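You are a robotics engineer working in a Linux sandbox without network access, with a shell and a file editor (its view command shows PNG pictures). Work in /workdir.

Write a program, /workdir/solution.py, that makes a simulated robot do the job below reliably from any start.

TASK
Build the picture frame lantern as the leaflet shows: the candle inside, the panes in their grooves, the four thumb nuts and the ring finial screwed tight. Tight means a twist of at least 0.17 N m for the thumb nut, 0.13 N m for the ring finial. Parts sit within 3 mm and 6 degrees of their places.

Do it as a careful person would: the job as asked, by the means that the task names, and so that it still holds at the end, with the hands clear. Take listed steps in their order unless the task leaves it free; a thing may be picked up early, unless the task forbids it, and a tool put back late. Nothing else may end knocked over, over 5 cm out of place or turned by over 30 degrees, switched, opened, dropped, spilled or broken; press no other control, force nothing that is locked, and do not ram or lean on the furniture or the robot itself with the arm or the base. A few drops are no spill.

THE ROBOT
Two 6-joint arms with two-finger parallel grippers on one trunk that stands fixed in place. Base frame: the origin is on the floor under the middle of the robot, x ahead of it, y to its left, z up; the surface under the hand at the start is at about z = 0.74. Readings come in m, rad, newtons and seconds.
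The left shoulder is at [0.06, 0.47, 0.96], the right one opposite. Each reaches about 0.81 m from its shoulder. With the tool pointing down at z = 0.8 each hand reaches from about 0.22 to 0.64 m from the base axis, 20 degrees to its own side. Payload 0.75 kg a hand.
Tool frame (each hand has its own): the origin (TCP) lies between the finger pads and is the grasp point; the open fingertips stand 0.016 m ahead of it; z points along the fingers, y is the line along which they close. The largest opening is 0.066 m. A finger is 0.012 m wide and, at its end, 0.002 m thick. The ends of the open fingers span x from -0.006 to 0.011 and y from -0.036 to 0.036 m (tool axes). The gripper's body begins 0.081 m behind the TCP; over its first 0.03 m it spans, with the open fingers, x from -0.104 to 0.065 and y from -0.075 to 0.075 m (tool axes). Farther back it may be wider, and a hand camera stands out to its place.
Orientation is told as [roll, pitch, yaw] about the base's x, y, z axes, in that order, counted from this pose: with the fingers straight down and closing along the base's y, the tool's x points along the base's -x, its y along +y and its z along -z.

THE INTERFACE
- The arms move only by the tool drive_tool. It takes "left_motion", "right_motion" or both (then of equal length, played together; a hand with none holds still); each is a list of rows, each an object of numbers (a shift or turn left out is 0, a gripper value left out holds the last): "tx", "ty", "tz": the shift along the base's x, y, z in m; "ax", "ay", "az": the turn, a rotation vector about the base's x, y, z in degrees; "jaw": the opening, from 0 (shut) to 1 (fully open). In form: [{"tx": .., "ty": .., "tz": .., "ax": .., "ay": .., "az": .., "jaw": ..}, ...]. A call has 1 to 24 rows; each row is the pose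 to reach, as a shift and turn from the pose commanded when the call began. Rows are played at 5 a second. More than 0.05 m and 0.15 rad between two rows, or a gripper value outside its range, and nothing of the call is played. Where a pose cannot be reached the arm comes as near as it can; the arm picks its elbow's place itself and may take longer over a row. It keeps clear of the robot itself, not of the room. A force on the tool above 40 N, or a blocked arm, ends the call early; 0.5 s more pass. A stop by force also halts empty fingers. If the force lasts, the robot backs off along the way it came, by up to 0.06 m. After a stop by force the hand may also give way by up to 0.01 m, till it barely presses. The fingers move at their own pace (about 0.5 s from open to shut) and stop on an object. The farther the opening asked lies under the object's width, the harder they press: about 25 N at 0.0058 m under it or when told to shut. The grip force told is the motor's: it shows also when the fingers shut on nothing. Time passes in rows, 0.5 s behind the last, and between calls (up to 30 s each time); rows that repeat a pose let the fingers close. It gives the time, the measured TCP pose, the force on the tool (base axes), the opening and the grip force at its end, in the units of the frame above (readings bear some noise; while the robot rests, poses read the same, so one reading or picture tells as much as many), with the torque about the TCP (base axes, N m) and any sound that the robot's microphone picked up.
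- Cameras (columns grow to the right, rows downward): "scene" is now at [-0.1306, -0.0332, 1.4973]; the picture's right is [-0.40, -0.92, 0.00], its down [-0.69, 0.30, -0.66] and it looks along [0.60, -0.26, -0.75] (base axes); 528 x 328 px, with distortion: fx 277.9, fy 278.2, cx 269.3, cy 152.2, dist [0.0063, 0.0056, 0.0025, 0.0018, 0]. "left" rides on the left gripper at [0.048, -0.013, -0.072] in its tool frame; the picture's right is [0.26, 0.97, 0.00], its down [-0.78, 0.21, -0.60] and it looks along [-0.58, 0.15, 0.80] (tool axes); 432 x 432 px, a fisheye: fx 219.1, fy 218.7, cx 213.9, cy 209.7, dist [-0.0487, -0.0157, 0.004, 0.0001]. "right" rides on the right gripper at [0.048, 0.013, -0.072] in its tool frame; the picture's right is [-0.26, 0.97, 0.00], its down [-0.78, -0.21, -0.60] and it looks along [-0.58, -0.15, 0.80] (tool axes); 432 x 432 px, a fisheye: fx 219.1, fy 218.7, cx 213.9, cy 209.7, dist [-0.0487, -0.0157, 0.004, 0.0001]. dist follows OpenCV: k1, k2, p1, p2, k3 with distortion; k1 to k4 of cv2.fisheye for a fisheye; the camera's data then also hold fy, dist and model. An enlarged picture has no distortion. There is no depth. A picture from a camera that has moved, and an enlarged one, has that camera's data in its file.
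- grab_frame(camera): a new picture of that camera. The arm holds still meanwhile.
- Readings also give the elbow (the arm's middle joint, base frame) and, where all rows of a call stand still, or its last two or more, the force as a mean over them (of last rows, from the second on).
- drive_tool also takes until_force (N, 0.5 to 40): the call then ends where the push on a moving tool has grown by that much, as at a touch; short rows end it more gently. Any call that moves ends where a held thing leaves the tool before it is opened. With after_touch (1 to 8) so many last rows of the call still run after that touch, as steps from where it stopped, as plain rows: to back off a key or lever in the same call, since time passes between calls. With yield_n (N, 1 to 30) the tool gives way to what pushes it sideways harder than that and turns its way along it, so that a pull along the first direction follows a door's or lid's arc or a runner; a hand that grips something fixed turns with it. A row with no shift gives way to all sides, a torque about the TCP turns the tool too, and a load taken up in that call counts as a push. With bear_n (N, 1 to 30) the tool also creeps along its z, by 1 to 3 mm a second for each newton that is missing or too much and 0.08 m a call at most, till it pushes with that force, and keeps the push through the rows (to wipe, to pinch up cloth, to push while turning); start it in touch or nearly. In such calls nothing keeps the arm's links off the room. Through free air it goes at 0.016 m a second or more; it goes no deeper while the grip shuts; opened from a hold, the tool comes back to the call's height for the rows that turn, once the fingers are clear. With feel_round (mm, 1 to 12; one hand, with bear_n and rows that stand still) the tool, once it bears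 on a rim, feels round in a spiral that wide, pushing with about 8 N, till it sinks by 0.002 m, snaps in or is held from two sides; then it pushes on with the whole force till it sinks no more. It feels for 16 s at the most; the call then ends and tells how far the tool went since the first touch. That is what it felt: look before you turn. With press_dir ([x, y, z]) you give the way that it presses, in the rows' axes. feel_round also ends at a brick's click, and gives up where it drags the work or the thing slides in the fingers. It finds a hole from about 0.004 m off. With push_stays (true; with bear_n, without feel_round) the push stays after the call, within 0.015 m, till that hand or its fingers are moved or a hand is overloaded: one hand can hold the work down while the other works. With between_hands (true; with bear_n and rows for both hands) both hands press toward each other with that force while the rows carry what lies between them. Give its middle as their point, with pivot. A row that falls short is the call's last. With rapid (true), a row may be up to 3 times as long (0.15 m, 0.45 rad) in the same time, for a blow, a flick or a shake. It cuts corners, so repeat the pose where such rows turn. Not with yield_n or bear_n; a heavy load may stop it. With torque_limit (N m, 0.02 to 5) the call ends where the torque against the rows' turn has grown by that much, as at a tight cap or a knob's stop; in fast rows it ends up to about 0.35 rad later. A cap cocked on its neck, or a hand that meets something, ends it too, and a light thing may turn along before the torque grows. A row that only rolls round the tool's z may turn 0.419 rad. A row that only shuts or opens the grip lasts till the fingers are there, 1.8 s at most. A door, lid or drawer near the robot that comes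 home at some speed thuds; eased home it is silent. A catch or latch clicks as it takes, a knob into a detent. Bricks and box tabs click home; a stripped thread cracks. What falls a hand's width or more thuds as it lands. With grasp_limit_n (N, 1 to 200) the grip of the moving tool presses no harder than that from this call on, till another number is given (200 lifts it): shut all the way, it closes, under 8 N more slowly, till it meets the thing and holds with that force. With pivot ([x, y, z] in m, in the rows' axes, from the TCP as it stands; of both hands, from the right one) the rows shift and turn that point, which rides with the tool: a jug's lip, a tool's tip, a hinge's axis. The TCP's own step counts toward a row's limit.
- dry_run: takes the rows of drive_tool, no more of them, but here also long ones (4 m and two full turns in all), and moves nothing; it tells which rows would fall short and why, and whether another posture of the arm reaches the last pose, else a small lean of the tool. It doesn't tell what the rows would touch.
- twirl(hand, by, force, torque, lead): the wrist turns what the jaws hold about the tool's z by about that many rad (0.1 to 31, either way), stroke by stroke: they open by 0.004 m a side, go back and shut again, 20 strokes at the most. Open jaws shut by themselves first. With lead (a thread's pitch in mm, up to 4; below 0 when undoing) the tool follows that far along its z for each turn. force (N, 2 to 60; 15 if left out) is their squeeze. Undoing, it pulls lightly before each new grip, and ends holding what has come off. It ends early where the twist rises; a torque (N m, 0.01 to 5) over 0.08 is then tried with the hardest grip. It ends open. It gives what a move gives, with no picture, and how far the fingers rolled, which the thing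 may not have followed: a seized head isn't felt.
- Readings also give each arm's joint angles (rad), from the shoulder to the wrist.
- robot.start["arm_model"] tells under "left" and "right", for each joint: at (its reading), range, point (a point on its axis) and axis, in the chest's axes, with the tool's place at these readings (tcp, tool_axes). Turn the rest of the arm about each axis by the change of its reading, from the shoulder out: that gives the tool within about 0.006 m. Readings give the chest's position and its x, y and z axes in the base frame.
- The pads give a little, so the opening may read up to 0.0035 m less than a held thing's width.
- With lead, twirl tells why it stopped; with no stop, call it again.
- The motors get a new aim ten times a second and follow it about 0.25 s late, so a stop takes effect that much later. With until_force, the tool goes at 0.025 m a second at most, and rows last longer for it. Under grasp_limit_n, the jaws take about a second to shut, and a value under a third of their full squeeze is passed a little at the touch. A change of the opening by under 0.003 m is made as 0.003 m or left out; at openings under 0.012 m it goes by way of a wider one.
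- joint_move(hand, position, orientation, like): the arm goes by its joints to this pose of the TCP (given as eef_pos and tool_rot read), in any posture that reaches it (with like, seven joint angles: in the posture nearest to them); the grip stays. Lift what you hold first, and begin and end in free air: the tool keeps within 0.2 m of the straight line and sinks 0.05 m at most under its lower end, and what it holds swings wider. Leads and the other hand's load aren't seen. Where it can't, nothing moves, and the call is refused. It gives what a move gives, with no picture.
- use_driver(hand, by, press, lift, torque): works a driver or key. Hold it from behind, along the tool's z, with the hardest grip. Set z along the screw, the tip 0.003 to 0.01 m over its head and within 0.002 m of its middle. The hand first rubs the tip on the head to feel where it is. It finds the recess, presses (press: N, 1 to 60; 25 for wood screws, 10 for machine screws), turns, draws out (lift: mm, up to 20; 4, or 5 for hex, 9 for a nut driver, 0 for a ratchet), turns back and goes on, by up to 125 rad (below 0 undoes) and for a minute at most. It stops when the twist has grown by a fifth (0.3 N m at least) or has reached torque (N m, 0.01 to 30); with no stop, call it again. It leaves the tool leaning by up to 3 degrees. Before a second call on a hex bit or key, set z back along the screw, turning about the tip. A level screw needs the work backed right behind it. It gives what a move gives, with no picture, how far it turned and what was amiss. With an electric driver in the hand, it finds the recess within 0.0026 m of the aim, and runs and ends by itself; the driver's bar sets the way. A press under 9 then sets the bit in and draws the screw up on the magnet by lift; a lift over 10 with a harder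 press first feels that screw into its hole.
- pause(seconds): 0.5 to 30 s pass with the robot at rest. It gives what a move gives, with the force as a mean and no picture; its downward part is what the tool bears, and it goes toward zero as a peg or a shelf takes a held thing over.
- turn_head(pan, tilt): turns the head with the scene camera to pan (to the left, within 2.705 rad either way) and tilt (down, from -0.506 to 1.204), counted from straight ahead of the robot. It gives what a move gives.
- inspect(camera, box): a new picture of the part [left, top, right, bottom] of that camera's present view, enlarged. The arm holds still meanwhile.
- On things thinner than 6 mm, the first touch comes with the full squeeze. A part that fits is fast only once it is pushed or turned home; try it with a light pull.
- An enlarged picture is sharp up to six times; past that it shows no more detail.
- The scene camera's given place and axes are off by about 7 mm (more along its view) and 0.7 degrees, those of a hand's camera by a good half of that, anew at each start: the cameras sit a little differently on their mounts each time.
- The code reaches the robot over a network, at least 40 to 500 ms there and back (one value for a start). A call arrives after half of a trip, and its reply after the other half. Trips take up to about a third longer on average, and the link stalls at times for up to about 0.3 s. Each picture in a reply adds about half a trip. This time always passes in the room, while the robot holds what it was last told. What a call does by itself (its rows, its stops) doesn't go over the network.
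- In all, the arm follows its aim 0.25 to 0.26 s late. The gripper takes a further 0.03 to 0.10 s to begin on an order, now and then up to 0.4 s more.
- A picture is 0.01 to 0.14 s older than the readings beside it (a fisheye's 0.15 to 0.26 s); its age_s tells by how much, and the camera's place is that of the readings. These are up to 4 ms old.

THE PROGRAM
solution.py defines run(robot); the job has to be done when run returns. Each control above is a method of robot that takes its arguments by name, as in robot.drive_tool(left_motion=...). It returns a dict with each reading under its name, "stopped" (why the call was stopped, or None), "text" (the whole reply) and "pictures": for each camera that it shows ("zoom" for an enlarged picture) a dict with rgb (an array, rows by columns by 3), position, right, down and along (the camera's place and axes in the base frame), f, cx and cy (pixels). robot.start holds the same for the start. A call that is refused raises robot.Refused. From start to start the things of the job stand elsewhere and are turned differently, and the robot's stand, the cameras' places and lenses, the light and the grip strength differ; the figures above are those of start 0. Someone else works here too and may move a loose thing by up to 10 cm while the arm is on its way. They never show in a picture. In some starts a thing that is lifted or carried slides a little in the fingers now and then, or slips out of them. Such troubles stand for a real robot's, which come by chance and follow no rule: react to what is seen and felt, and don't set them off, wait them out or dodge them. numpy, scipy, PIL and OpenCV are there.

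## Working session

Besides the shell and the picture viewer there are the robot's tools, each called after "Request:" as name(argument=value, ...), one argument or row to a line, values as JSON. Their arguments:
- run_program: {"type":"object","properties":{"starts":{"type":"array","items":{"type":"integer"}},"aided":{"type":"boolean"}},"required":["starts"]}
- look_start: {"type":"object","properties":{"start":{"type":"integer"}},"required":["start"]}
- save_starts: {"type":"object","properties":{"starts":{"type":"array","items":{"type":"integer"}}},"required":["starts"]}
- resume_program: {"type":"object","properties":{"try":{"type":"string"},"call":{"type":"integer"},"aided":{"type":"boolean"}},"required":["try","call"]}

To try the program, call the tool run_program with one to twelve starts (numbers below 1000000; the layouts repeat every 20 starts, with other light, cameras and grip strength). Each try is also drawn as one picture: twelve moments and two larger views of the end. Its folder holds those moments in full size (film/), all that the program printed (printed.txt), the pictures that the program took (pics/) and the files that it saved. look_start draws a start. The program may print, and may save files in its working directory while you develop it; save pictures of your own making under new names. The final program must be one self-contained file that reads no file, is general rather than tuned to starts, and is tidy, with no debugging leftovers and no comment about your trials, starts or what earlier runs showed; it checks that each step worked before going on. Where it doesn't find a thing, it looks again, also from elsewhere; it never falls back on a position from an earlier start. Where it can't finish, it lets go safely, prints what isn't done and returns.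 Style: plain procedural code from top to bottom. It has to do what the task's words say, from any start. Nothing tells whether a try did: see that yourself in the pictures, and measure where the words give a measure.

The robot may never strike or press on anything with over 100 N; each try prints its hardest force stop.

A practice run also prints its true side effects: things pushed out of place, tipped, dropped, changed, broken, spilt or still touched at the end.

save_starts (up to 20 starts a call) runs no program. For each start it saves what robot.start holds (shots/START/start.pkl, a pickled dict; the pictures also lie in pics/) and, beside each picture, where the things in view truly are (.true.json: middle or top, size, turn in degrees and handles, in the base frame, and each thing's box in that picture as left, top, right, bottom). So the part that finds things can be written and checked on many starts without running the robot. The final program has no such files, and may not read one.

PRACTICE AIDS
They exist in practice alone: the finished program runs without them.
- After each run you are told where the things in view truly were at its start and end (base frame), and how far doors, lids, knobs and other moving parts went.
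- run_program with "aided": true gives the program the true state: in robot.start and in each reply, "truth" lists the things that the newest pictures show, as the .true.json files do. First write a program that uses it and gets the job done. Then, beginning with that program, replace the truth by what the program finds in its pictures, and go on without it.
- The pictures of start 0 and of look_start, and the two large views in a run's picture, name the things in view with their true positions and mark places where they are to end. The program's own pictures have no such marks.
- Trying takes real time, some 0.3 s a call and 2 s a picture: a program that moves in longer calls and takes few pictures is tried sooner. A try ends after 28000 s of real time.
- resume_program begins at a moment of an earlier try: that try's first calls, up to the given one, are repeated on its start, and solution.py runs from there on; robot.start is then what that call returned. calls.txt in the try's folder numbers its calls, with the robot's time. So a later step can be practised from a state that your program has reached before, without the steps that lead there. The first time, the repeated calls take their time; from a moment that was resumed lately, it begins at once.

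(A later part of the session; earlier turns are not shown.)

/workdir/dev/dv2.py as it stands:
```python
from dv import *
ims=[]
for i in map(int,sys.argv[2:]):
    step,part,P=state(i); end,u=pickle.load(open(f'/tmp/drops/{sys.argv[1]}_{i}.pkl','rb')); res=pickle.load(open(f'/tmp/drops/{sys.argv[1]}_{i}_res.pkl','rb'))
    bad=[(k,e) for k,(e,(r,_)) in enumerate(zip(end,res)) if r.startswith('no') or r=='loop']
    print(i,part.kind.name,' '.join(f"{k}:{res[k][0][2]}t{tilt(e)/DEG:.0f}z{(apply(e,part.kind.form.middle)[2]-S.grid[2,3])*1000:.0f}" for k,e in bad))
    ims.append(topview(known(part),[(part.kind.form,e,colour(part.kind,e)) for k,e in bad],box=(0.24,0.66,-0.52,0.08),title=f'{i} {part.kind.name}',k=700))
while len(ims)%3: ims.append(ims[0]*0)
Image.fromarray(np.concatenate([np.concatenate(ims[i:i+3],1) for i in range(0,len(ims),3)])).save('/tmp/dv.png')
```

```bash
cd /workdir/dev; pgrep -af "t21|drop.py"; cat /tmp/b3.txt | tail -2; python3 dv2.py s 3 4 16 7 8 10
```

```text
10 pane {'nograsp': 2, 'ok0': 5, 'ok1': 2, 'skew0': 22, 'skew1': 6, 'skew2': 3} 12 s
17 hood {'off': 1, 'ok0': 32, 'ok2': 4, 'ok3': 3} 164 s
3 post 14:gt90z10 23:gt102z23 26:gt103z20 29:gt90z10 35:gt90z28
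4 post 18:gt90z28 21:gt90z10 22:gt90z10 28:gt90z10 29:gt90z28 30:gt90z10 32:gt90z10 38:gt90z10
16 roof 19:rt139z27 20:gt133z25 21:gt124z21 22:rt124z21 23:gt131z24 24:gt131z24 25:gt131z24 26:rt130z24 27:rt124z21 28:gt128z23 29:gt129z23
7 pane 11:gt94z12 16:gt89z21 17:gt90z16 26:gt90z1 29:gt90z1 30:gt85z8 34:gt84z10 35:gt93z2 37:gt90z21
8 pane 30:gt90z1 31:gt90z1
10 pane 31:gt90z1 39:gt90z1
```

View /tmp/dv.png

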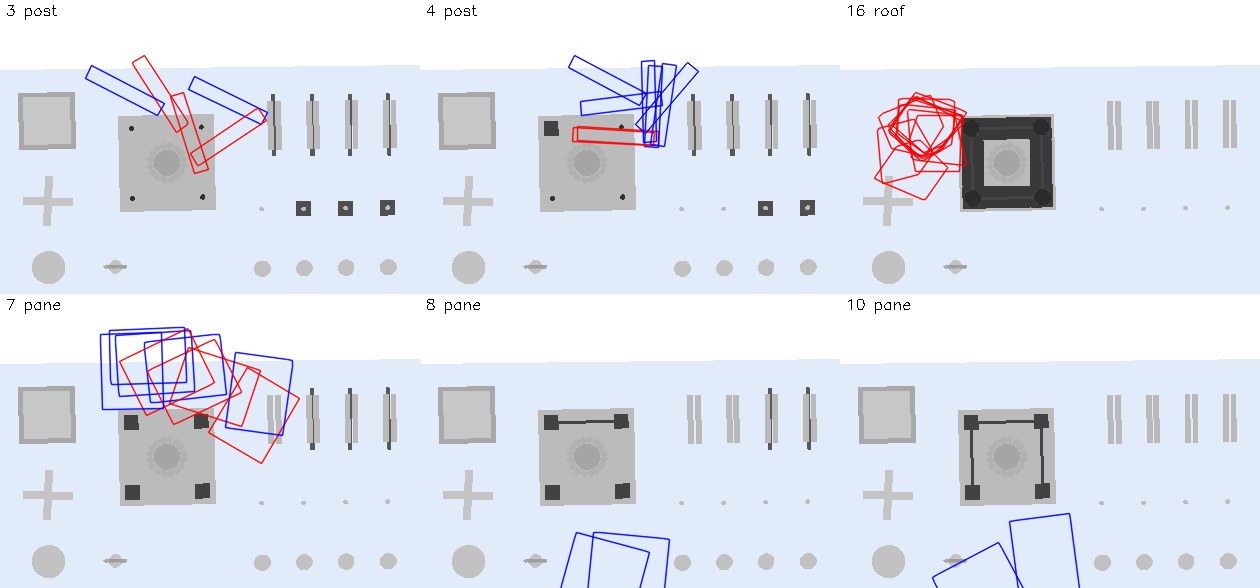

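```bash
cd /workdir; wc -l src/*.py; cat src/00_head.py src/10_shapes.py
```

```text
   106 src/00_head.py
   214 src/10_shapes.py
   241 src/20_vision.py
   230 src/30_arm.py
   344 src/40_looks.py
   318 src/50_plan.py
   275 src/60_hand.py
   234 src/70_job.py
   181 src/75_hunt.py
   173 src/80_run.py
  2316 total
"""Builds the picture frame lantern.

The cutting mat's printed grid is the reference for all measuring: it gives the true pose of a
camera from one picture, and with that each arm is calibrated. Parts are found and measured by
fitting their edges to pictures. Lengths are in m and poses are 4 x 4 matrices in the world frame,
which is the robot's base frame levelled on the mat. Part shapes are written in mm.
"""
from itertools import product
from types import SimpleNamespace

import cv2
import numpy as np
from scipy import ndimage
from scipy.spatial import ConvexHull
from scipy.spatial.transform import Rotation

MM = 0.001
DEG = np.pi / 180
X, Y, Z = np.eye(3)
S = SimpleNamespace()  # everything that is learnt during a run


class Trouble(Exception):
    """A step did not work."""


# ---------------------------------------------------------------- poses

def frame(rotation=np.eye(3), position=(0, 0, 0)):
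    pose = np.eye(4)
    pose[:3, :3] = rotation
    pose[:3, 3] = position
    return pose


def turn(vector):
    return Rotation.from_rotvec(vector).as_matrix()


def shift(x=0.0, y=0.0, z=0.0):
    return frame(position=(x, y, z))


def spin(angle, axis=Z):
    return frame(turn(angle * axis))


def inverse(pose):
    return np.linalg.inv(pose)


def apply(pose, points):
    return np.asarray(points) @ pose[:3, :3].T + pose[:3, 3]


def placed(points, poses):
    """The points at each of many poses."""
    return points @ poses[:, :3, :3].transpose(0, 2, 1) + poses[:, None, :3, 3]


def moved(poses, vectors):
    """Shifts a pose, or each of many."""
    poses = poses.copy()
    poses[..., :3, 3] += vectors
    return poses


def nudge(pose, step):
    """Shifts a pose by step[:3] and turns it about its own origin by step[3:]."""
    return frame(turn(step[3:]) @ pose[:3, :3], pose[:3, 3] + step[:3])


def gap(goal, pose):
    """The step that nudges pose to goal."""
    rotation = Rotation.from_matrix(goal[:3, :3] @ pose[:3, :3].T)
    return np.r_[goal[:3, 3] - pose[:3, 3], rotation.as_rotvec()]


def norm(vectors):
    return np.linalg.norm(vectors, axis=-1)


def unit(vectors):
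    return vectors / np.maximum(norm(vectors), 1e-12)[..., None]


def wrap(value, period):
    return (value + period / 2) % period - period / 2


def heading(pose):
    return np.arctan2(pose[1, 0], pose[0, 0])


def tilt(pose):
    return np.arccos(np.clip(pose[2, 2], -1, 1))


def upright(pose):
    return shift(*pose[:3, 3]) @ spin(heading(pose))


def spread(lateral, height, lean, yaw):
    """Standard deviations of a pose, given in mm and degrees."""
    return np.array([lateral * MM, lateral * MM, height * MM, lean * DEG, lean * DEG, yaw * DEG])


# ---------------------------------------------------------------- shapes
# A shape is a list of edge samples and of convex solids. A sample is a row of point, tangent and
# radius: with a radius it stands for the outline of a round body about that tangent.

def stroke(a, b, radius=0.0, spacing=3.0):
    a, b = np.array(a, float), np.array(b, float)
    count = int(np.clip(norm(b - a) / spacing, 1, 14))
    along = (np.arange(count)[:, None] + 0.5) / count
    rows = np.c_[a + (b - a) * along, np.tile(unit(b - a), (count, 1)), np.full(count, radius)]
    return [rows, rows * [1, 1, 1, 1, 1, 1, -1]] if radius else [rows]


def outline(corners):
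    return [rows for a, b in zip(corners, np.roll(corners, -1, 0)) for rows in stroke(a, b)]


def oblong(width, depth, z, at=(0, 0)):
    signs = [(-1, -1), (1, -1), (1, 1), (-1, 1)]
    return np.array([[at[0] + sx * width / 2, at[1] + sy * depth / 2, z] for sx, sy in signs])


def circle(diameter, z, at=(0, 0)):
    angle = np.linspace(0, 2 * np.pi, int(np.clip(diameter * 1.6, 12, 48)), endpoint=False)
    cos, sin, zero = np.cos(angle), np.sin(angle), 0 * angle
    return [np.c_[at[0] + diameter / 2 * cos, at[1] + diameter / 2 * sin, zero + z, -sin, cos, zero, zero]]


def block(low, high):
    """Edges and solid between two outlines."""
    sides = [rows for a, b in zip(low, high) for rows in stroke(a, b)]
    return outline(low) + outline(high) + sides + [ConvexHull(np.r_[low, high])]


def barrel(diameter, low, high, at=(0, 0)):
    rims = circle(diameter, low, at) + circle(diameter, high, at)
    return stroke((*at, low), (*at, high), diameter / 2, 2.0) + [ConvexHull(np.concatenate(rims)[:, :3])]


def drum(diameter, low, high, at=(0, 0)):
    return barrel(diameter, low, high, at) + circle(diameter, low, at) + circle(diameter, high, at)


def slab(width, depth, low, high, at=(0, 0)):
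    return [ConvexHull(np.r_[oblong(width, depth, low, at), oblong(width, depth, high, at)])]


def ball(centre, radius, tangents):
    rows = [[*centre, *tangent, side * radius] for tangent in tangents for side in (1, -1)]
    return [np.array(rows), ConvexHull(centre + radius * unit(np.r_[np.eye(3), -np.eye(3), CUBE]))]


def shape(pieces):
    edges = np.concatenate([piece for piece in pieces if isinstance(piece, np.ndarray)] + [np.zeros((0, 7))])
    hulls = [piece for piece in pieces if isinstance(piece, ConvexHull)]
    corners = np.concatenate([hull.points for hull in hulls]) * MM
    inner = [(hull.points[::len(hull.points) // 7 | 1] + hull.points.mean(0)) / 2 * MM for hull in hulls]
    low, high = corners.min(0), corners.max(0)
    return SimpleNamespace(
        edges=edges * [MM, MM, MM, 1, 1, 1, MM], corners=corners, inner=np.concatenate(inner), skin=None,
        hulls=[hull.points * MM for hull in hulls],
        solids=[np.unique(hull.equations.round(6), axis=0) * [1, 1, 1, MM] for hull in hulls],
        middle=(low + high) / 2, half=(high - low) / 2, radius=norm(corners - (low + high) / 2).max())


def skin(form):
    """Points all over a shape's solids, in no order. Corners and edges are sure to be among them."""
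    if form.skin is None:
        weights = np.array([(a, b, 30 - a - b) for a in range(31) for b in range(31 - a)]) / 30
        weights = weights[np.argsort((weights > 0).sum(1))]
        points = np.concatenate([weights @ hull[ConvexHull(hull).simplices] for hull in form.hulls])
        points = points.transpose(1, 0, 2).reshape(-1, 3)
        spacing = np.clip(form.radius / 12, 3 * MM, 12 * MM)
        points = points[np.unique((points / spacing).round() @ [1, 1e3, 1e6], return_index=True)[1]]
        form.skin = np.random.default_rng(0).permutation(np.r_[form.corners, points])
    return form.skin


def joined(parts):
    """One shape of several parts, in the frame of the first."""
    pieces = []
    for part in parts:
        pose, form = inverse(parts[0].pose) @ part.pose, part.kind.form
        edges = form.edges
        pieces += [np.c_[apply(pose, edges[:, :3]) / MM, edges[:, 3:6] @ pose[:3, :3].T, edges[:, 6:] / MM]]
        pieces += [ConvexHull(apply(pose, hull) / MM) for hull in form.hulls]
    return shape(pieces)


# ---------------------------------------------------------------- the kit

CUBE = np.r_[oblong(2, 2, -1), oblong(2, 2, 1)]
RODS = oblong(100, 100, 0)[:, :2]


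def base_shape():
    pieces = block(oblong(136, 136, 0), oblong(136, 136, 18)) + circle(37.5, 18)
    for at in RODS:
        pieces += outline(oblong(21.2, 21.2, 18, at)) + barrel(5.8, 19, 131, at) + barrel(6, 134, 144, at)
    return shape(pieces)


def ring_shape():
    tangents = unit(np.array([X, Y, Z, X + Y, X - Y]))
    return shape([piece for angle in np.arange(0.5, 16) * np.pi / 8
                  for piece in ball(apply(spin(angle), [24.4, 0, 4.85]), 4.85, tangents)])


def post_shape():
    quarter = np.array([[2.2, -9.85, 0], [9.85, -9.85, 0], [9.85, -2.2, 0], [6, -2.2, 0], [6, 2.2, 0]])
    foot = np.concatenate([apply(spin(k * np.pi / 2), quarter) for k in range(4)])
    pieces = outline(foot + 116 * Z) + circle(7, 116) + slab(19.7, 19.7, 0, 116)
    for k, corner in enumerate(foot):
        pieces += stroke(corner, corner + 116 * Z) if k % 5 < 3 else []
        pieces += stroke(corner, foot[k + 1]) if k % 5 < 2 else []
    return shape(pieces)


def pane_shape(whole=True):
    """The frame and its wires; if not whole, without what a holder hides."""
    pieces = slab(86.6, 2.8, 99.6, 108) + slab(86.6, 2.8, 0, 8.4) * whole
    for side in (1, -1):
        pieces += slab(8.4, 2.8, 0, 108, (39.1 * side, 0))
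        pieces += stroke((-33 * side, 0, 11), (33 * side, 0, 97), 0.9, 12) if whole else outline(oblong(8.4, 2.8, 0, (39.1 * side, 0)))
        for x, low, high in ((43.3, 0, 108), (34.9, 8.4 if whole else 22, 99.6)):
            rim = np.insert([[-x, low], [-x, high], [x, high], [x, low]], 1, 1.4 * side, 1)
            pieces += outline(rim) if whole else [rows for a, b in zip(rim, rim[1:]) for rows in stroke(a, b)]
    return shape(pieces)


def crown_shape():
    pieces = [piece for width in (128, 68) for z in (0, 8) for piece in outline(oblong(width, width, z))]
    for side in (49, -49):
        pieces += slab(30, 128, 0, 8, (side, 0)) + slab(128, 30, 0, 8, (0, side))
    return shape(pieces + [piece for at in RODS for piece in circle(7.4, 8, at)])


def roof_shape():
    levels = [oblong(80, 80, 7), oblong(80, 80, 11), oblong(28, 28, 35), oblong(28, 28, 49)]
    pieces = [piece for low, high in zip(levels, levels[1:]) for piece in block(low, high)]
    return shape(pieces + barrel(6, 50, 69) + slab(66, 66, 0, 7))


def hood_shape():
    cone = np.concatenate(circle(46, 8) + circle(9.4, 12))[:, :3]
    return shape(drum(46, 0, 8) + circle(9.4, 12) + circle(7, 0) + [ConvexHull(cone)])


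def finial_shape():
    pieces = barrel(18, 0, 12) + circle(18, 0.7) + circle(18, 12)
    for angle in np.arange(24) * np.pi / 12:
        pieces += ball(29.2 * Z + apply(spin(angle, Y), 14.4 * X), 2.4, [apply(spin(angle, Y), Z)])
    return shape(pieces)


def bars_shape(*bars):
    return shape([piece for width, depth, height, at in bars
                  for piece in block(oblong(width, depth, 0, at), oblong(width, depth, height, at))])


def hold(x, y, z, width, yaw=0, lean=0, scope=180, cost=0):
    """A place to hold a part, across the y of its pose. The hand may lean by scope from lean, about that y."""
    return SimpleNamespace(pose=shift(x * MM, y * MM, z * MM) @ spin(yaw * DEG) @ spin(lean * DEG, Y),
                           width=width * MM, scope=scope * DEG, cost=cost)


def kind(name, form, period, colour="pale", count=1, holds=(), rack=None, raised=0, reversible=False, rights=0, lies=()):
    """period: the turn after which it looks the same, 0 if it is round. It comes on a rack, raised by so much.

    reversible: it is the same upside down. rights: the tilt from which it safely rights itself on the mat.
    lies: the turns, as rotation vectors, in which it can be left other than upright.
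    """
    return SimpleNamespace(
        name=name, form=form, bulk=form, racked=form, period=period * DEG, colour=colour, count=count, holds=holds,
        ways={}, rack=rack, raised=raised * MM, reversible=reversible, rights=rights * DEG,
        lies=[frame(turn(vector * DEG)) for vector in lies])


HOLDER = kind("pane holder", bars_shape((68, 7, 20, (0, 5.4)), (68, 7, 20, (0, -5.4))), 180)
CROSS = kind("cross", bars_shape((70, 10, 10, (0, 0)), (10, 70, 10, (0, 0))), 90)
BARS = kind("pair of bars", bars_shape((10, 139, 12, (20, 0)), (10, 139, 12, (-20, 0))), 180)
PEG = kind("peg", shape(drum(5, 0, 17)), 0)

PANE_HOLDS = [*[hold(x, 0, 100, 3, scope=50, cost=abs(x) / 10) for x in (0, -18, 18, -35, 35)],
              *[hold(35.3, 0, z, 3, lean=90, scope=70, cost=4) for z in (98, 76, 54, 32, 10)]]
POST_HOLDS = [hold(0, 0, z, 20, cost=cost) for z, cost in ((62, 0), (80, 2), (95, 3), (108, 5))]
CROWN_HOLDS = [hold(x, 49, 6.5, 30, yaw, cost=abs(x) / 6) for x in (0, -22, 22) for yaw in (0, 180)]
CANDLE_HOLDS = [hold(0, 0, z, 28, cost=cost) for z, cost in ((40, 0), (51, 3), (25, 3), (10, 4))]
FINIAL_HOLDS = [hold(0, 0, 7.5, 18), hold(0, 0, 6, 18, 90, cost=2), hold(0, 0, 29.2, 33, 90, cost=3),
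                hold(0, 0, 41, 4.8, scope=90, cost=5)]

BASE = kind("base", base_shape(), 90)
CROWN = kind("crown plate", crown_shape(), 90, holds=CROWN_HOLDS, rack=BARS, raised=12, reversible=True, rights=10)
ROOF = kind("roof", roof_shape(), 90, "dark", holds=[hold(0, 0, 42, 28)], rights=42, lies=[123 * Y])
POST = kind("post", post_shape(), 90, "dark", 4, POST_HOLDS, PEG, reversible=True, lies=[90 * Y])
PANE = kind("pane", pane_shape(), 180, "brass", 4, PANE_HOLDS, HOLDER, reversible=True, lies=[90 * Y])
RING = kind("beaded ring", ring_shape(), 22.5, holds=[hold(0, 0, 6.5, 57), hold(0, 24.2, 6, 9.7, cost=4)],
            rack=CROSS, raised=10, reversible=True, rights=20)
CANDLE = kind("candle", shape(drum(28, 0, 59) + stroke(59.5 * Z, 65 * Z, 0.5, 0.7)), 0, holds=CANDLE_HOLDS,
              rights=10, lies=[90 * Y])
HOOD = kind("hood", hood_shape(), 0, holds=[hold(0, 0, 6.5, 46), hold(0, 0, 3, 46, cost=2)],
            rights=40, lies=[90 * Y, 180 * Y])
CUP = kind("candle cup", shape(drum(36, 0, 26) + circle(31.5, 26)), 0, "brass",
           holds=[hold(0, 0, 14, 36), hold(0, 0, 20, 36, cost=3)], rights=25, lies=[90 * Y, 180 * Y])
FINIAL = kind("ring finial", finial_shape(), 180, "brass", holds=FINIAL_HOLDS, rights=20, lies=[101 * X])
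NUT = kind("thumb nut", shape(barrel(22, 0, 13) + circle(22, 0.7) + circle(22, 13) + circle(6.5, 0)), 0, "brass", 4,
           [hold(0, 0, 7.5, 22)], rights=25, lies=[90 * Y, 180 * Y])
KINDS = [BASE, CROWN, ROOF, POST, PANE, RING, CANDLE, HOOD, CUP, FINIAL, NUT]
PANE.racked, PANE.bulk = pane_shape(False), bars_shape((86.6, 2.8, 108, (0, 0)))

FINGER = shape([ConvexHull(np.r_[oblong(9, 2, 16, (0, 1)), oblong(16, 24, -55, (0, 12)), oblong(62, 18, -55, (0, 15))])]
               + slab(44, 20, -81, -55, (0, 16)))
PALM = shape(slab(54, 150, -115, -81) + slab(40, 60, -110, -66, (46, 0)) + slab(169, 64, -150, -85, (-19.5, 0))
             + slab(80, 80, -260, -115))
```

```bash
cd /workdir; cat src/50_plan.py
```

```text
# ---------------------------------------------------------------- room for the hands

STRETCH = 0.594  # the farthest that the wrist is taken from the shoulder
STEEPEST = 56 * DEG  # the most that a hand leans
TRUNK = 0.175  # how far ahead the robot's own body reaches
GRIPPER_BODY = np.r_[oblong(169, 64, -81, (-19.5, 0)), oblong(54, 150, -111)] * MM
MAT = 6 * MM  # the mat's thickness
SLANT = 0.02  # how far an open hand comes in the plane of its pads


def lowest(form, pose):
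    return apply(pose, form.corners)[:, 2].min()


def highest(form, pose):
    return apply(pose, form.corners)[:, 2].max()


def clear_height(held):
    return 0.03 + max(highest(part.kind.form, part.pose) for part in known(held))


def inside(points, form, pose, margin):
    local = apply(inverse(pose), points)
    near = (abs(local - form.middle) < form.half + margin).all(-1)
    near[near] = np.any([(local[near] @ planes[:, :3].T + planes[:, 3] < margin).all(1) for planes in form.solids], 0)
    return near


def ground(points):
    """The height of the mat or the table under the points."""
    local, corners = apply(inverse(S.grid), points)[..., :2], apply(inverse(S.grid), S.mat)[:, :2]
    return S.grid[2, 3] - MAT * ((local < corners.min(0) - 2 * MM) | (local > corners.max(0) + 2 * MM)).any(-1)


def chart(parts):
    """Makes a chart, with cells of 1 mm, of how high the parts stand."""
    low, high = S.mat.min(0) - 0.15, S.mat.max(0) + 0.15
    cells = np.stack(np.meshgrid(np.arange(low[0], high[0], MM), np.arange(low[1], high[1], MM), 0, indexing="ij"), -1)
    heights = ground(cells[:, :, 0])
    for part in parts:
        for hull, planes in zip(part.kind.bulk.hulls, part.kind.bulk.solids):
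            planes, index = planes @ inverse(part.pose), ((apply(part.pose, hull) - low) / MM).astype(int).clip(0)
            window = tuple(slice(index[:, axis].min(), index[:, axis].max() + 2) for axis in (0, 1))
            outside, upward = cells[window][:, :, 0] @ planes[:, :3].T + planes[:, 3], planes[:, 2] > 1e-6
            top = (-outside[..., upward] / planes[upward, 2]).min(-1)
            covered = (outside + top[..., None] * planes[:, 2] < 0.3 * MM).all(-1)
            heights[window] = np.maximum(heights[window], top * covered)
    S.chart = SimpleNamespace(low=low, heights=heights.astype(np.float32), grown={})


def clearance(points, form, margin):
    """How far points of a shape are above the chart, grown by margin. The palm also keeps off what is behind the mat."""
    if margin not in S.chart.grown:
        width = 2 * int(np.ceil(margin / MM)) + 1
        disc = cv2.getStructuringElement(cv2.MORPH_ELLIPSE, (width, width))
        S.chart.grown[margin] = cv2.dilate(S.chart.heights, disc) + margin
    index = [((points[..., axis] - S.chart.low[axis]) / MM + 0.5).astype(np.int32) for axis in (0, 1)]
    heights = S.chart.grown[margin].ravel()[np.ravel_multi_index(index, S.chart.heights.shape, "clip")]
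    if form is PALM:
        heights = np.maximum(heights, TABLE + (points[..., 0] - S.mat[:, 0].max() - 0.02) / 0.15)
    return points[..., 2] - heights


def collides(shapes, part=None):
    """At which of many poses shapes meet what is on the chart or, if one is given, a part."""
    free = np.arange(len(shapes[0][1]))
    for share, (form, poses, margin) in product(range(8), shapes):
        points = placed(skin(form)[share::8], poses[free])
        meets = clearance(points, form, margin) < 0 if part is None else inside(points, part.kind.bulk, part.pose, margin)
        free = free[~meets.any(1)]
    return ~np.isin(np.arange(len(poses)), free)


def open_hands(tools, openings):
    return hand_shapes(tools, openings, 0.4 * MM)[:2] + [(PALM, tools, 5 * MM)]


def drawn_in(arm, tools):
    """Tool poses, shifted toward the shoulder where the arm could not reach them."""
    wrists = tools[..., :3, 3] - HAND * tools[..., :3, 2] - apply(stand(arm), arm.pivots[1])
    excess = (norm(wrists[..., :2]) - np.sqrt((STRETCH ** 2 - wrists[..., 2] ** 2).clip(0))).clip(0)
    return moved(tools, -excess[..., None] * unit(wrists * [1, 1, 0]))


def lifted(tools, height, slanting):
    """Tool poses raised by height, for the first slanting in the plane of the pads."""
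    slant = Z - tools[..., :3, 1] * tools[..., 2, 1:2]
    return moved(tools, (slant / slant[..., 2:] - Z) * min(height, slanting) + height * Z)


def column(arm, tool, rise, spacing=0.015, slanting=0.0):
    """The tool poses on the way up from tool."""
    heights = np.linspace(0, max(rise, 0), int(max(rise, 0) / spacing) + 2)
    return [drawn_in(arm, lifted(tool, height, slanting)) for height in heights]


def leaning(tools):
    return np.arccos(np.clip(-tools[..., 2, 2], -1, 1))


def strain(arm, tools, straight_up):
    """The cost of tool poses from which the hand has to go straight up so far; inf where that is out of reach."""
    (joints, stretch), (raised, farther) = postures(arm, tools), postures(arm, moved(tools, straight_up * Z))
    stretch, both = np.maximum(stretch, farther), np.array([joints, raised])
    within = ((both > arm.limits[:, 0] + [0, 0.1, 0, 0.35, 0, 0.35])
              & (both < arm.limits[:, 1] - [0, 0.1, 0.3, 0.35, 0.15, 0.35])).all((0, 2))
    within &= (stretch < STRETCH) & (both[..., 4].min(0) > 0.3)
    within &= (placed(GRIPPER_BODY, tools)[..., 0].min(1) > TRUNK) | (tools[:, 2, 3] > 0.9)
    yaw = abs(np.arctan2(-tools[:, 1, 0], -tools[:, 0, 0]))
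    cost = leaning(tools) / (10 * DEG) + 0.3 * yaw + (stretch - 0.565).clip(0) / 0.008 + 2 * (abs(joints[:, 3]) - 1).clip(0)
    return np.where(within, cost, np.inf)


def has_room(arm, part, poses, grips, openings):
    """Whether the open hand can come down to each of many grips on a part, and lift the part."""
    tools, free = poses @ grips, np.ones(len(poses), bool)
    rises = clear_height(part) - placed(CUBE * part.kind.form.half + part.kind.form.middle, poses)[..., 2].min(1)
    last = np.full((len(poses), 2), np.inf)
    for height in np.r_[0, 0.01, np.arange(SLANT, 0.2, 0.015)]:
        upward = lifted(tools, height, SLANT)
        steps = drawn_in(arm, upward)
        fresh = free & (height < rises + SLANT) & (norm(steps[:, :2, 3] - last) > 2 * MM)
        free[fresh], last[fresh] = ~collides(open_hands(steps[fresh], openings[fresh])), steps[fresh, :2, 3]
        fresh &= free & (norm(steps[:, :2, 3] - upward[:, :2, 3]) > MM) & (poses[:, 2, 2] > 0.998)
        free[fresh] = ~collides([(part.kind.bulk, steps[fresh] @ inverse(grips[fresh]), 8 * MM)])
    return free


def free_spots(view, part):
    """Places on the mat with room for a part."""
    form, step = part.kind.form, 4 * MM
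    x, y = np.meshgrid(*(np.arange(S.mat[:, axis].min() - 0.01, S.mat[:, axis].max() + 0.01, step) for axis in (0, 1)))
    points = np.stack([x, y, np.full(x.shape, S.grid[2, 3])], -1)
    edge_slopes(view)
    bare = is_blue(view.plain)
    if part.kind.rack is None:
        bare |= ndimage.binary_dilation(silhouette(view, form, part.pose), iterations=3)
    bare = ndimage.binary_closing(bare, iterations=2)[nearest_pixels(view, points)]
    room = ndimage.distance_transform_cdt(bare) * step
    return points[::2, ::2][room[::2, ::2] > abs(form.corners[:, :2]).max() + 0.008]


# ---------------------------------------------------------------- planning how a part gets to its place

BITE = 11 * MM  # how far ahead of the TCP the fingertips hold a thing
SPARE = 16 * MM  # how much wider than a part the fingers open


def flipped(form, pose):
    return pose @ shift(*form.middle) @ spin(np.pi, Y) @ shift(*-form.middle)


def alike(part_kind, pose):
    """The poses that cannot be told from a pose."""
    poses = [pose, flipped(part_kind.form, pose)] if part_kind.reversible and tilt(pose) > 2.5 * DEG else [pose]
    angles = np.arange(0, 2 * np.pi - 1e-6, part_kind.period or 15 * DEG)
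    return np.array([one @ spin(angle) for one in poses for angle in angles])


def way_to_hold(place, grip, opening, cost, tool=None):
    """grip: the tool's pose in the part's frame; tool: that pose as the hand comes, if the part then swings in line."""
    return SimpleNamespace(
        place=place, grip=grip, tool=grip if tool is None else tool, swings=tool is not None, cost=place.cost + cost,
        opening=min(opening, OPEN), release=min(opening if tool is None else place.width + 0.01, OPEN))


def pinches(place):
    for lean, shy, spare in product(np.arange(-place.scope, place.scope + 1e-6, 5 * DEG), (0, 3 * MM), (SPARE, 7 * MM)):
        grip = place.pose @ spin(lean, Y) @ shift(z=BITE + shy) @ FINGERS_DOWN
        yield way_to_hold(place, grip, place.width + spare, shy / MM + (SPARE - spare) / (2 * MM))


def skew_pinches(place, yaws):
    """The hand comes askew, to keep clear of something."""
    for lean, roll, yaw in product(np.arange(-place.scope, place.scope + 1e-6, 10 * DEG), np.arange(-30, 31, 10) * DEG, yaws):
        pads, skew = place.pose @ spin(lean, Y), spin(roll, X) @ spin(yaw)
        opening = place.width / skew[1, 1] + 0.014 * (np.tan(abs(roll)) + np.tan(abs(yaw))) + 6 * MM
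        for shy in (0, 3 * MM) if roll or yaw else ():
            ahead = shift(z=BITE + shy) @ FINGERS_DOWN
            cost = 4 + shy / MM + abs(roll) / (5 * DEG) + abs(yaw) / (10 * DEG)
            yield way_to_hold(place, pads @ ahead, opening, cost, pads @ skew @ ahead)


def scoops(place):
    """For a pane that lies too flat to be pinched: one finger goes under its edge."""
    for lean, slope, depth in product(np.arange(-30, 31, 15) * DEG, np.arange(10, 51, 10) * DEG, (0.012, 0.007)):
        edge, ahead = place.pose @ shift(z=8 * MM) @ spin(lean, Y), shift(z=0.016 - depth) @ FINGERS_DOWN
        rise, cost = depth * np.tan(slope), 4 + (0.012 - depth) / MM + (slope + abs(lean)) / (8 * DEG)
        for side in (1, -1):
            tool = edge @ spin(side * slope, X) @ shift(y=-side * rise / 2) @ ahead
            yield way_to_hold(place, edge @ ahead, rise + place.width / np.cos(slope) + 7 * MM, cost, tool)


def ways_to_hold(part_kind, askew=False):
    """The ways to hold a part in which the hand comes square to it, or those in which it comes askew."""
    if askew not in part_kind.ways:
        yaws = np.array([0, -20, 20, -40, 40] if part_kind in (POST, CANDLE) else [0]) * DEG
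        ways = [way for place in part_kind.holds for way in
                (pinches(place) if not askew else scoops(place) if part_kind is PANE else skew_pinches(place, yaws))]
        hands = open_hands(np.array([way.tool for way in ways]), np.array([way.opening for way in ways]))
        hands += hand_shapes(np.array([way.grip for way in ways]), np.array([way.place.width + 3 * MM for way in ways]), 0)[:2]
        hindered = collides(hands, SimpleNamespace(kind=part_kind, pose=np.eye(4)))
        part_kind.ways[askew] = [ways[number] for number in np.flatnonzero(~hindered)]
    return part_kind.ways[askew]


def access(arm, part, poses, ways, straight_up, taking=False, steepest=STEEPEST):
    """For each way to hold a part: the least cost of putting or taking it at any of some poses, and that pose."""
    grips = np.array([way.tool if taking else way.grip for way in ways]).reshape(-1, 4, 4)
    openings = np.array([way.opening if taking else way.release for way in ways])
    costs = np.full((len(poses), len(ways)), np.inf)
    where, how = np.nonzero(-poses[:, 2, :3] @ grips[:, :3, 2].T > np.cos(steepest + 0.02))
    costs[where, how] = strain(arm, poses[where] @ grips[how], straight_up)
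    where, how = np.nonzero(costs < np.inf)
    costs[where, how] += np.where(has_room(arm, part, poses[where], grips[how], openings[how]), 0, np.inf)
    return costs.min(0), poses[costs.argmin(0)]


def resting(form, spot, rotation):
    """The pose of a turned shape whose middle is over a spot and whose lowest point is at its height."""
    middle = apply(rotation, form.middle)
    return shift(*spot - [*middle[:2], lowest(form, rotation)]) @ rotation


def rests(part, spot, holder):
    """How a part can be left at a spot, upright or on its side, and the poses in which the hand may let it go."""
    form, rights = part.kind.form, part.kind.rights * (tilt(part.pose) > 45 * DEG)
    tilts = [spin(side * rights, axis) for side in (1, -1) for axis in (X, Y)] if rights else []
    step = 360 if holder else 90 if part.kind is CROWN else 45
    turns = [spin(yaw) for yaw in np.arange(0, (part.kind.period or DEG) - 1e-6, step * DEG)]
    for lying in part.kind.lies if tilt(part.pose) > 2.5 * DEG else []:
        period = 1 if tilt(lying) > 3 else 180 if part.kind.reversible else 360
        turns += [spin(yaw * DEG) @ lying for yaw in range(0, period, step)]
    for rotation in turns:
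        pose = resting(form, spot[:3, 3], frame(spot[:3, :3]) @ rotation)
        poses = list(alike(part.kind, pose))
        if tilt(pose) < DEG:
            poses += [resting(form, spot[:3, 3], lean @ frame(one[:3, :3])) for one in poses for lean in tilts]
        on_mat = ground(apply(pose, form.corners)).min() == S.grid[2, 3]
        if holder or on_mat and not collides([(form, moved(pose[None], 7 * MM * Z), 6 * MM)])[0]:
            yield SimpleNamespace(pose=pose, puts=np.array(poses), holder=holder, entry=0.032 if holder else 0.022, takes=None, routes={})


def lay_bys(part):
    """Where a part may be left for a while, the handiest first: for each place a list of rests."""
    if part.kind is PANE:
        holders = [other for other in known() if other.kind is HOLDER]
        holders.sort(key=lambda holder: norm(holder.pose[:3, 3] - part.pose[:3, 3]))
        return [list(rests(part, holder.pose, holder)) for holder in holders
                if not collides([(PANE.bulk, moved(holder.pose[None], 0.025 * Z), 4 * MM)])[0]]
    spots, chosen = free_spots(S.overview, part), []
    cost = norm(spots - part.pose[:3, 3]) + norm(spots - the(BASE).pose[:3, 3])
    for arm in (min(S.arms, key=lambda arm: norm(arm.pivots[1] - part.pose[:3, 3])), S.builder):
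        cost += 6 * (abs(norm(spots[:, :2] - arm.pivots[1][:2]) - 0.43) - 0.09).clip(0)
    for spot in spots[np.argsort(cost)]:
        if len(chosen) < 16 and spot[0] > S.mat[:, 0].min() + 0.035 and all(norm(spot - other) > 0.03 for other in chosen):
            chosen.append(spot)
    return [list(rests(part, shift(*spot) @ spin(heading(S.grid)), None)) for spot in chosen]


def takings(part, pose, askew, straight_up):
    """The ways in which either arm can take a part at pose, each with its arm, cost and source."""
    ways = ways_to_hold(part.kind, askew)
    return [SimpleNamespace(**{**vars(way), "cost": way.cost + cost, "source": source, "arm": arm}) for arm in S.arms
            for way, cost, source in zip(ways, *access(arm, part, alike(part.kind, pose), ways, straight_up, True))
            if cost < np.inf]


def best_move(part, ways, costs, targets, rest):
    """Of ways to take a part, with what each costs from there on, the cheapest that does not graze it; or None."""
    for number in np.argsort(costs + [way.cost for way in ways]):
        way = ways[number]
        if costs[number] == np.inf:
            return None
        tools = np.array(column(way.arm, way.source @ way.tool, 0.06, 5 * MM, SLANT))
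        if not collides(open_hands(tools, way.opening), SimpleNamespace(kind=part.kind, pose=way.source)).any():
            return SimpleNamespace(**{**vars(way), "cost": way.cost + costs[number], "target": targets[number], "rest": rest})
    return None


def endings(part, step, ways):
    """Of some ways to hold a part, those in which the building arm can put it in its place, each with its target."""
    ways = [way for way in ways if not step.twist or way.place is part.kind.holds[0]]
    costs, targets = access(S.builder, part, alike(part.kind, step.support.pose @ step.pose), ways, step.entry + 0.012,
                            steepest=0 if step.twist else 30 * DEG)
    return [SimpleNamespace(**{**vars(way), "cost": way.cost + cost, "target": target})
            for way, cost, target in zip(ways, costs, targets) if cost < np.inf]


def route(part, step, takes, stops, hops):
    """The first move of a route on which a part, taken in one of some ways, gets to its place; or None.

    It rests hops times on the way, at one of the stops, each time nearer to upright.
    """
    if not hops:
        ways = endings(part, step, [way for way in takes if way.arm is S.builder])
        return best_move(part, ways, np.zeros(len(ways)), [way.target for way in ways], None)
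    moves = []
    for arm in S.arms:
        ways, found = [way for way in takes if way.arm is arm], 0
        for stop in stops if ways else []:
            for rest in stop:
                later = [other for other in stop if tilt(other.pose) < tilt(rest.pose) - DEG]
                if rest.routes.get(hops, later or hops == 1):
                    costs, targets = access(arm, part, rest.puts, ways, rest.entry)
                    if costs.min() < np.inf and hops not in rest.routes:
                        rest.takes = rest.takes or takings(part, rest.pose, False, 0.03)
                        rest.routes[hops] = route(part, step, rest.takes, [later], hops - 1)
                if rest.routes.get(hops):
                    costs += rest.routes[hops].cost + 3 * (abs(targets[:, 2, 2] - rest.pose[2, 2]) > 1e-3) + found
                    moves += filter(None, [best_move(part, ways, costs, targets, rest)])
            found += any(move.arm is arm for move in moves)
            if found == (3 if hops == 1 else 1):
                break
    return min(moves, key=lambda move: move.cost, default=None)
```

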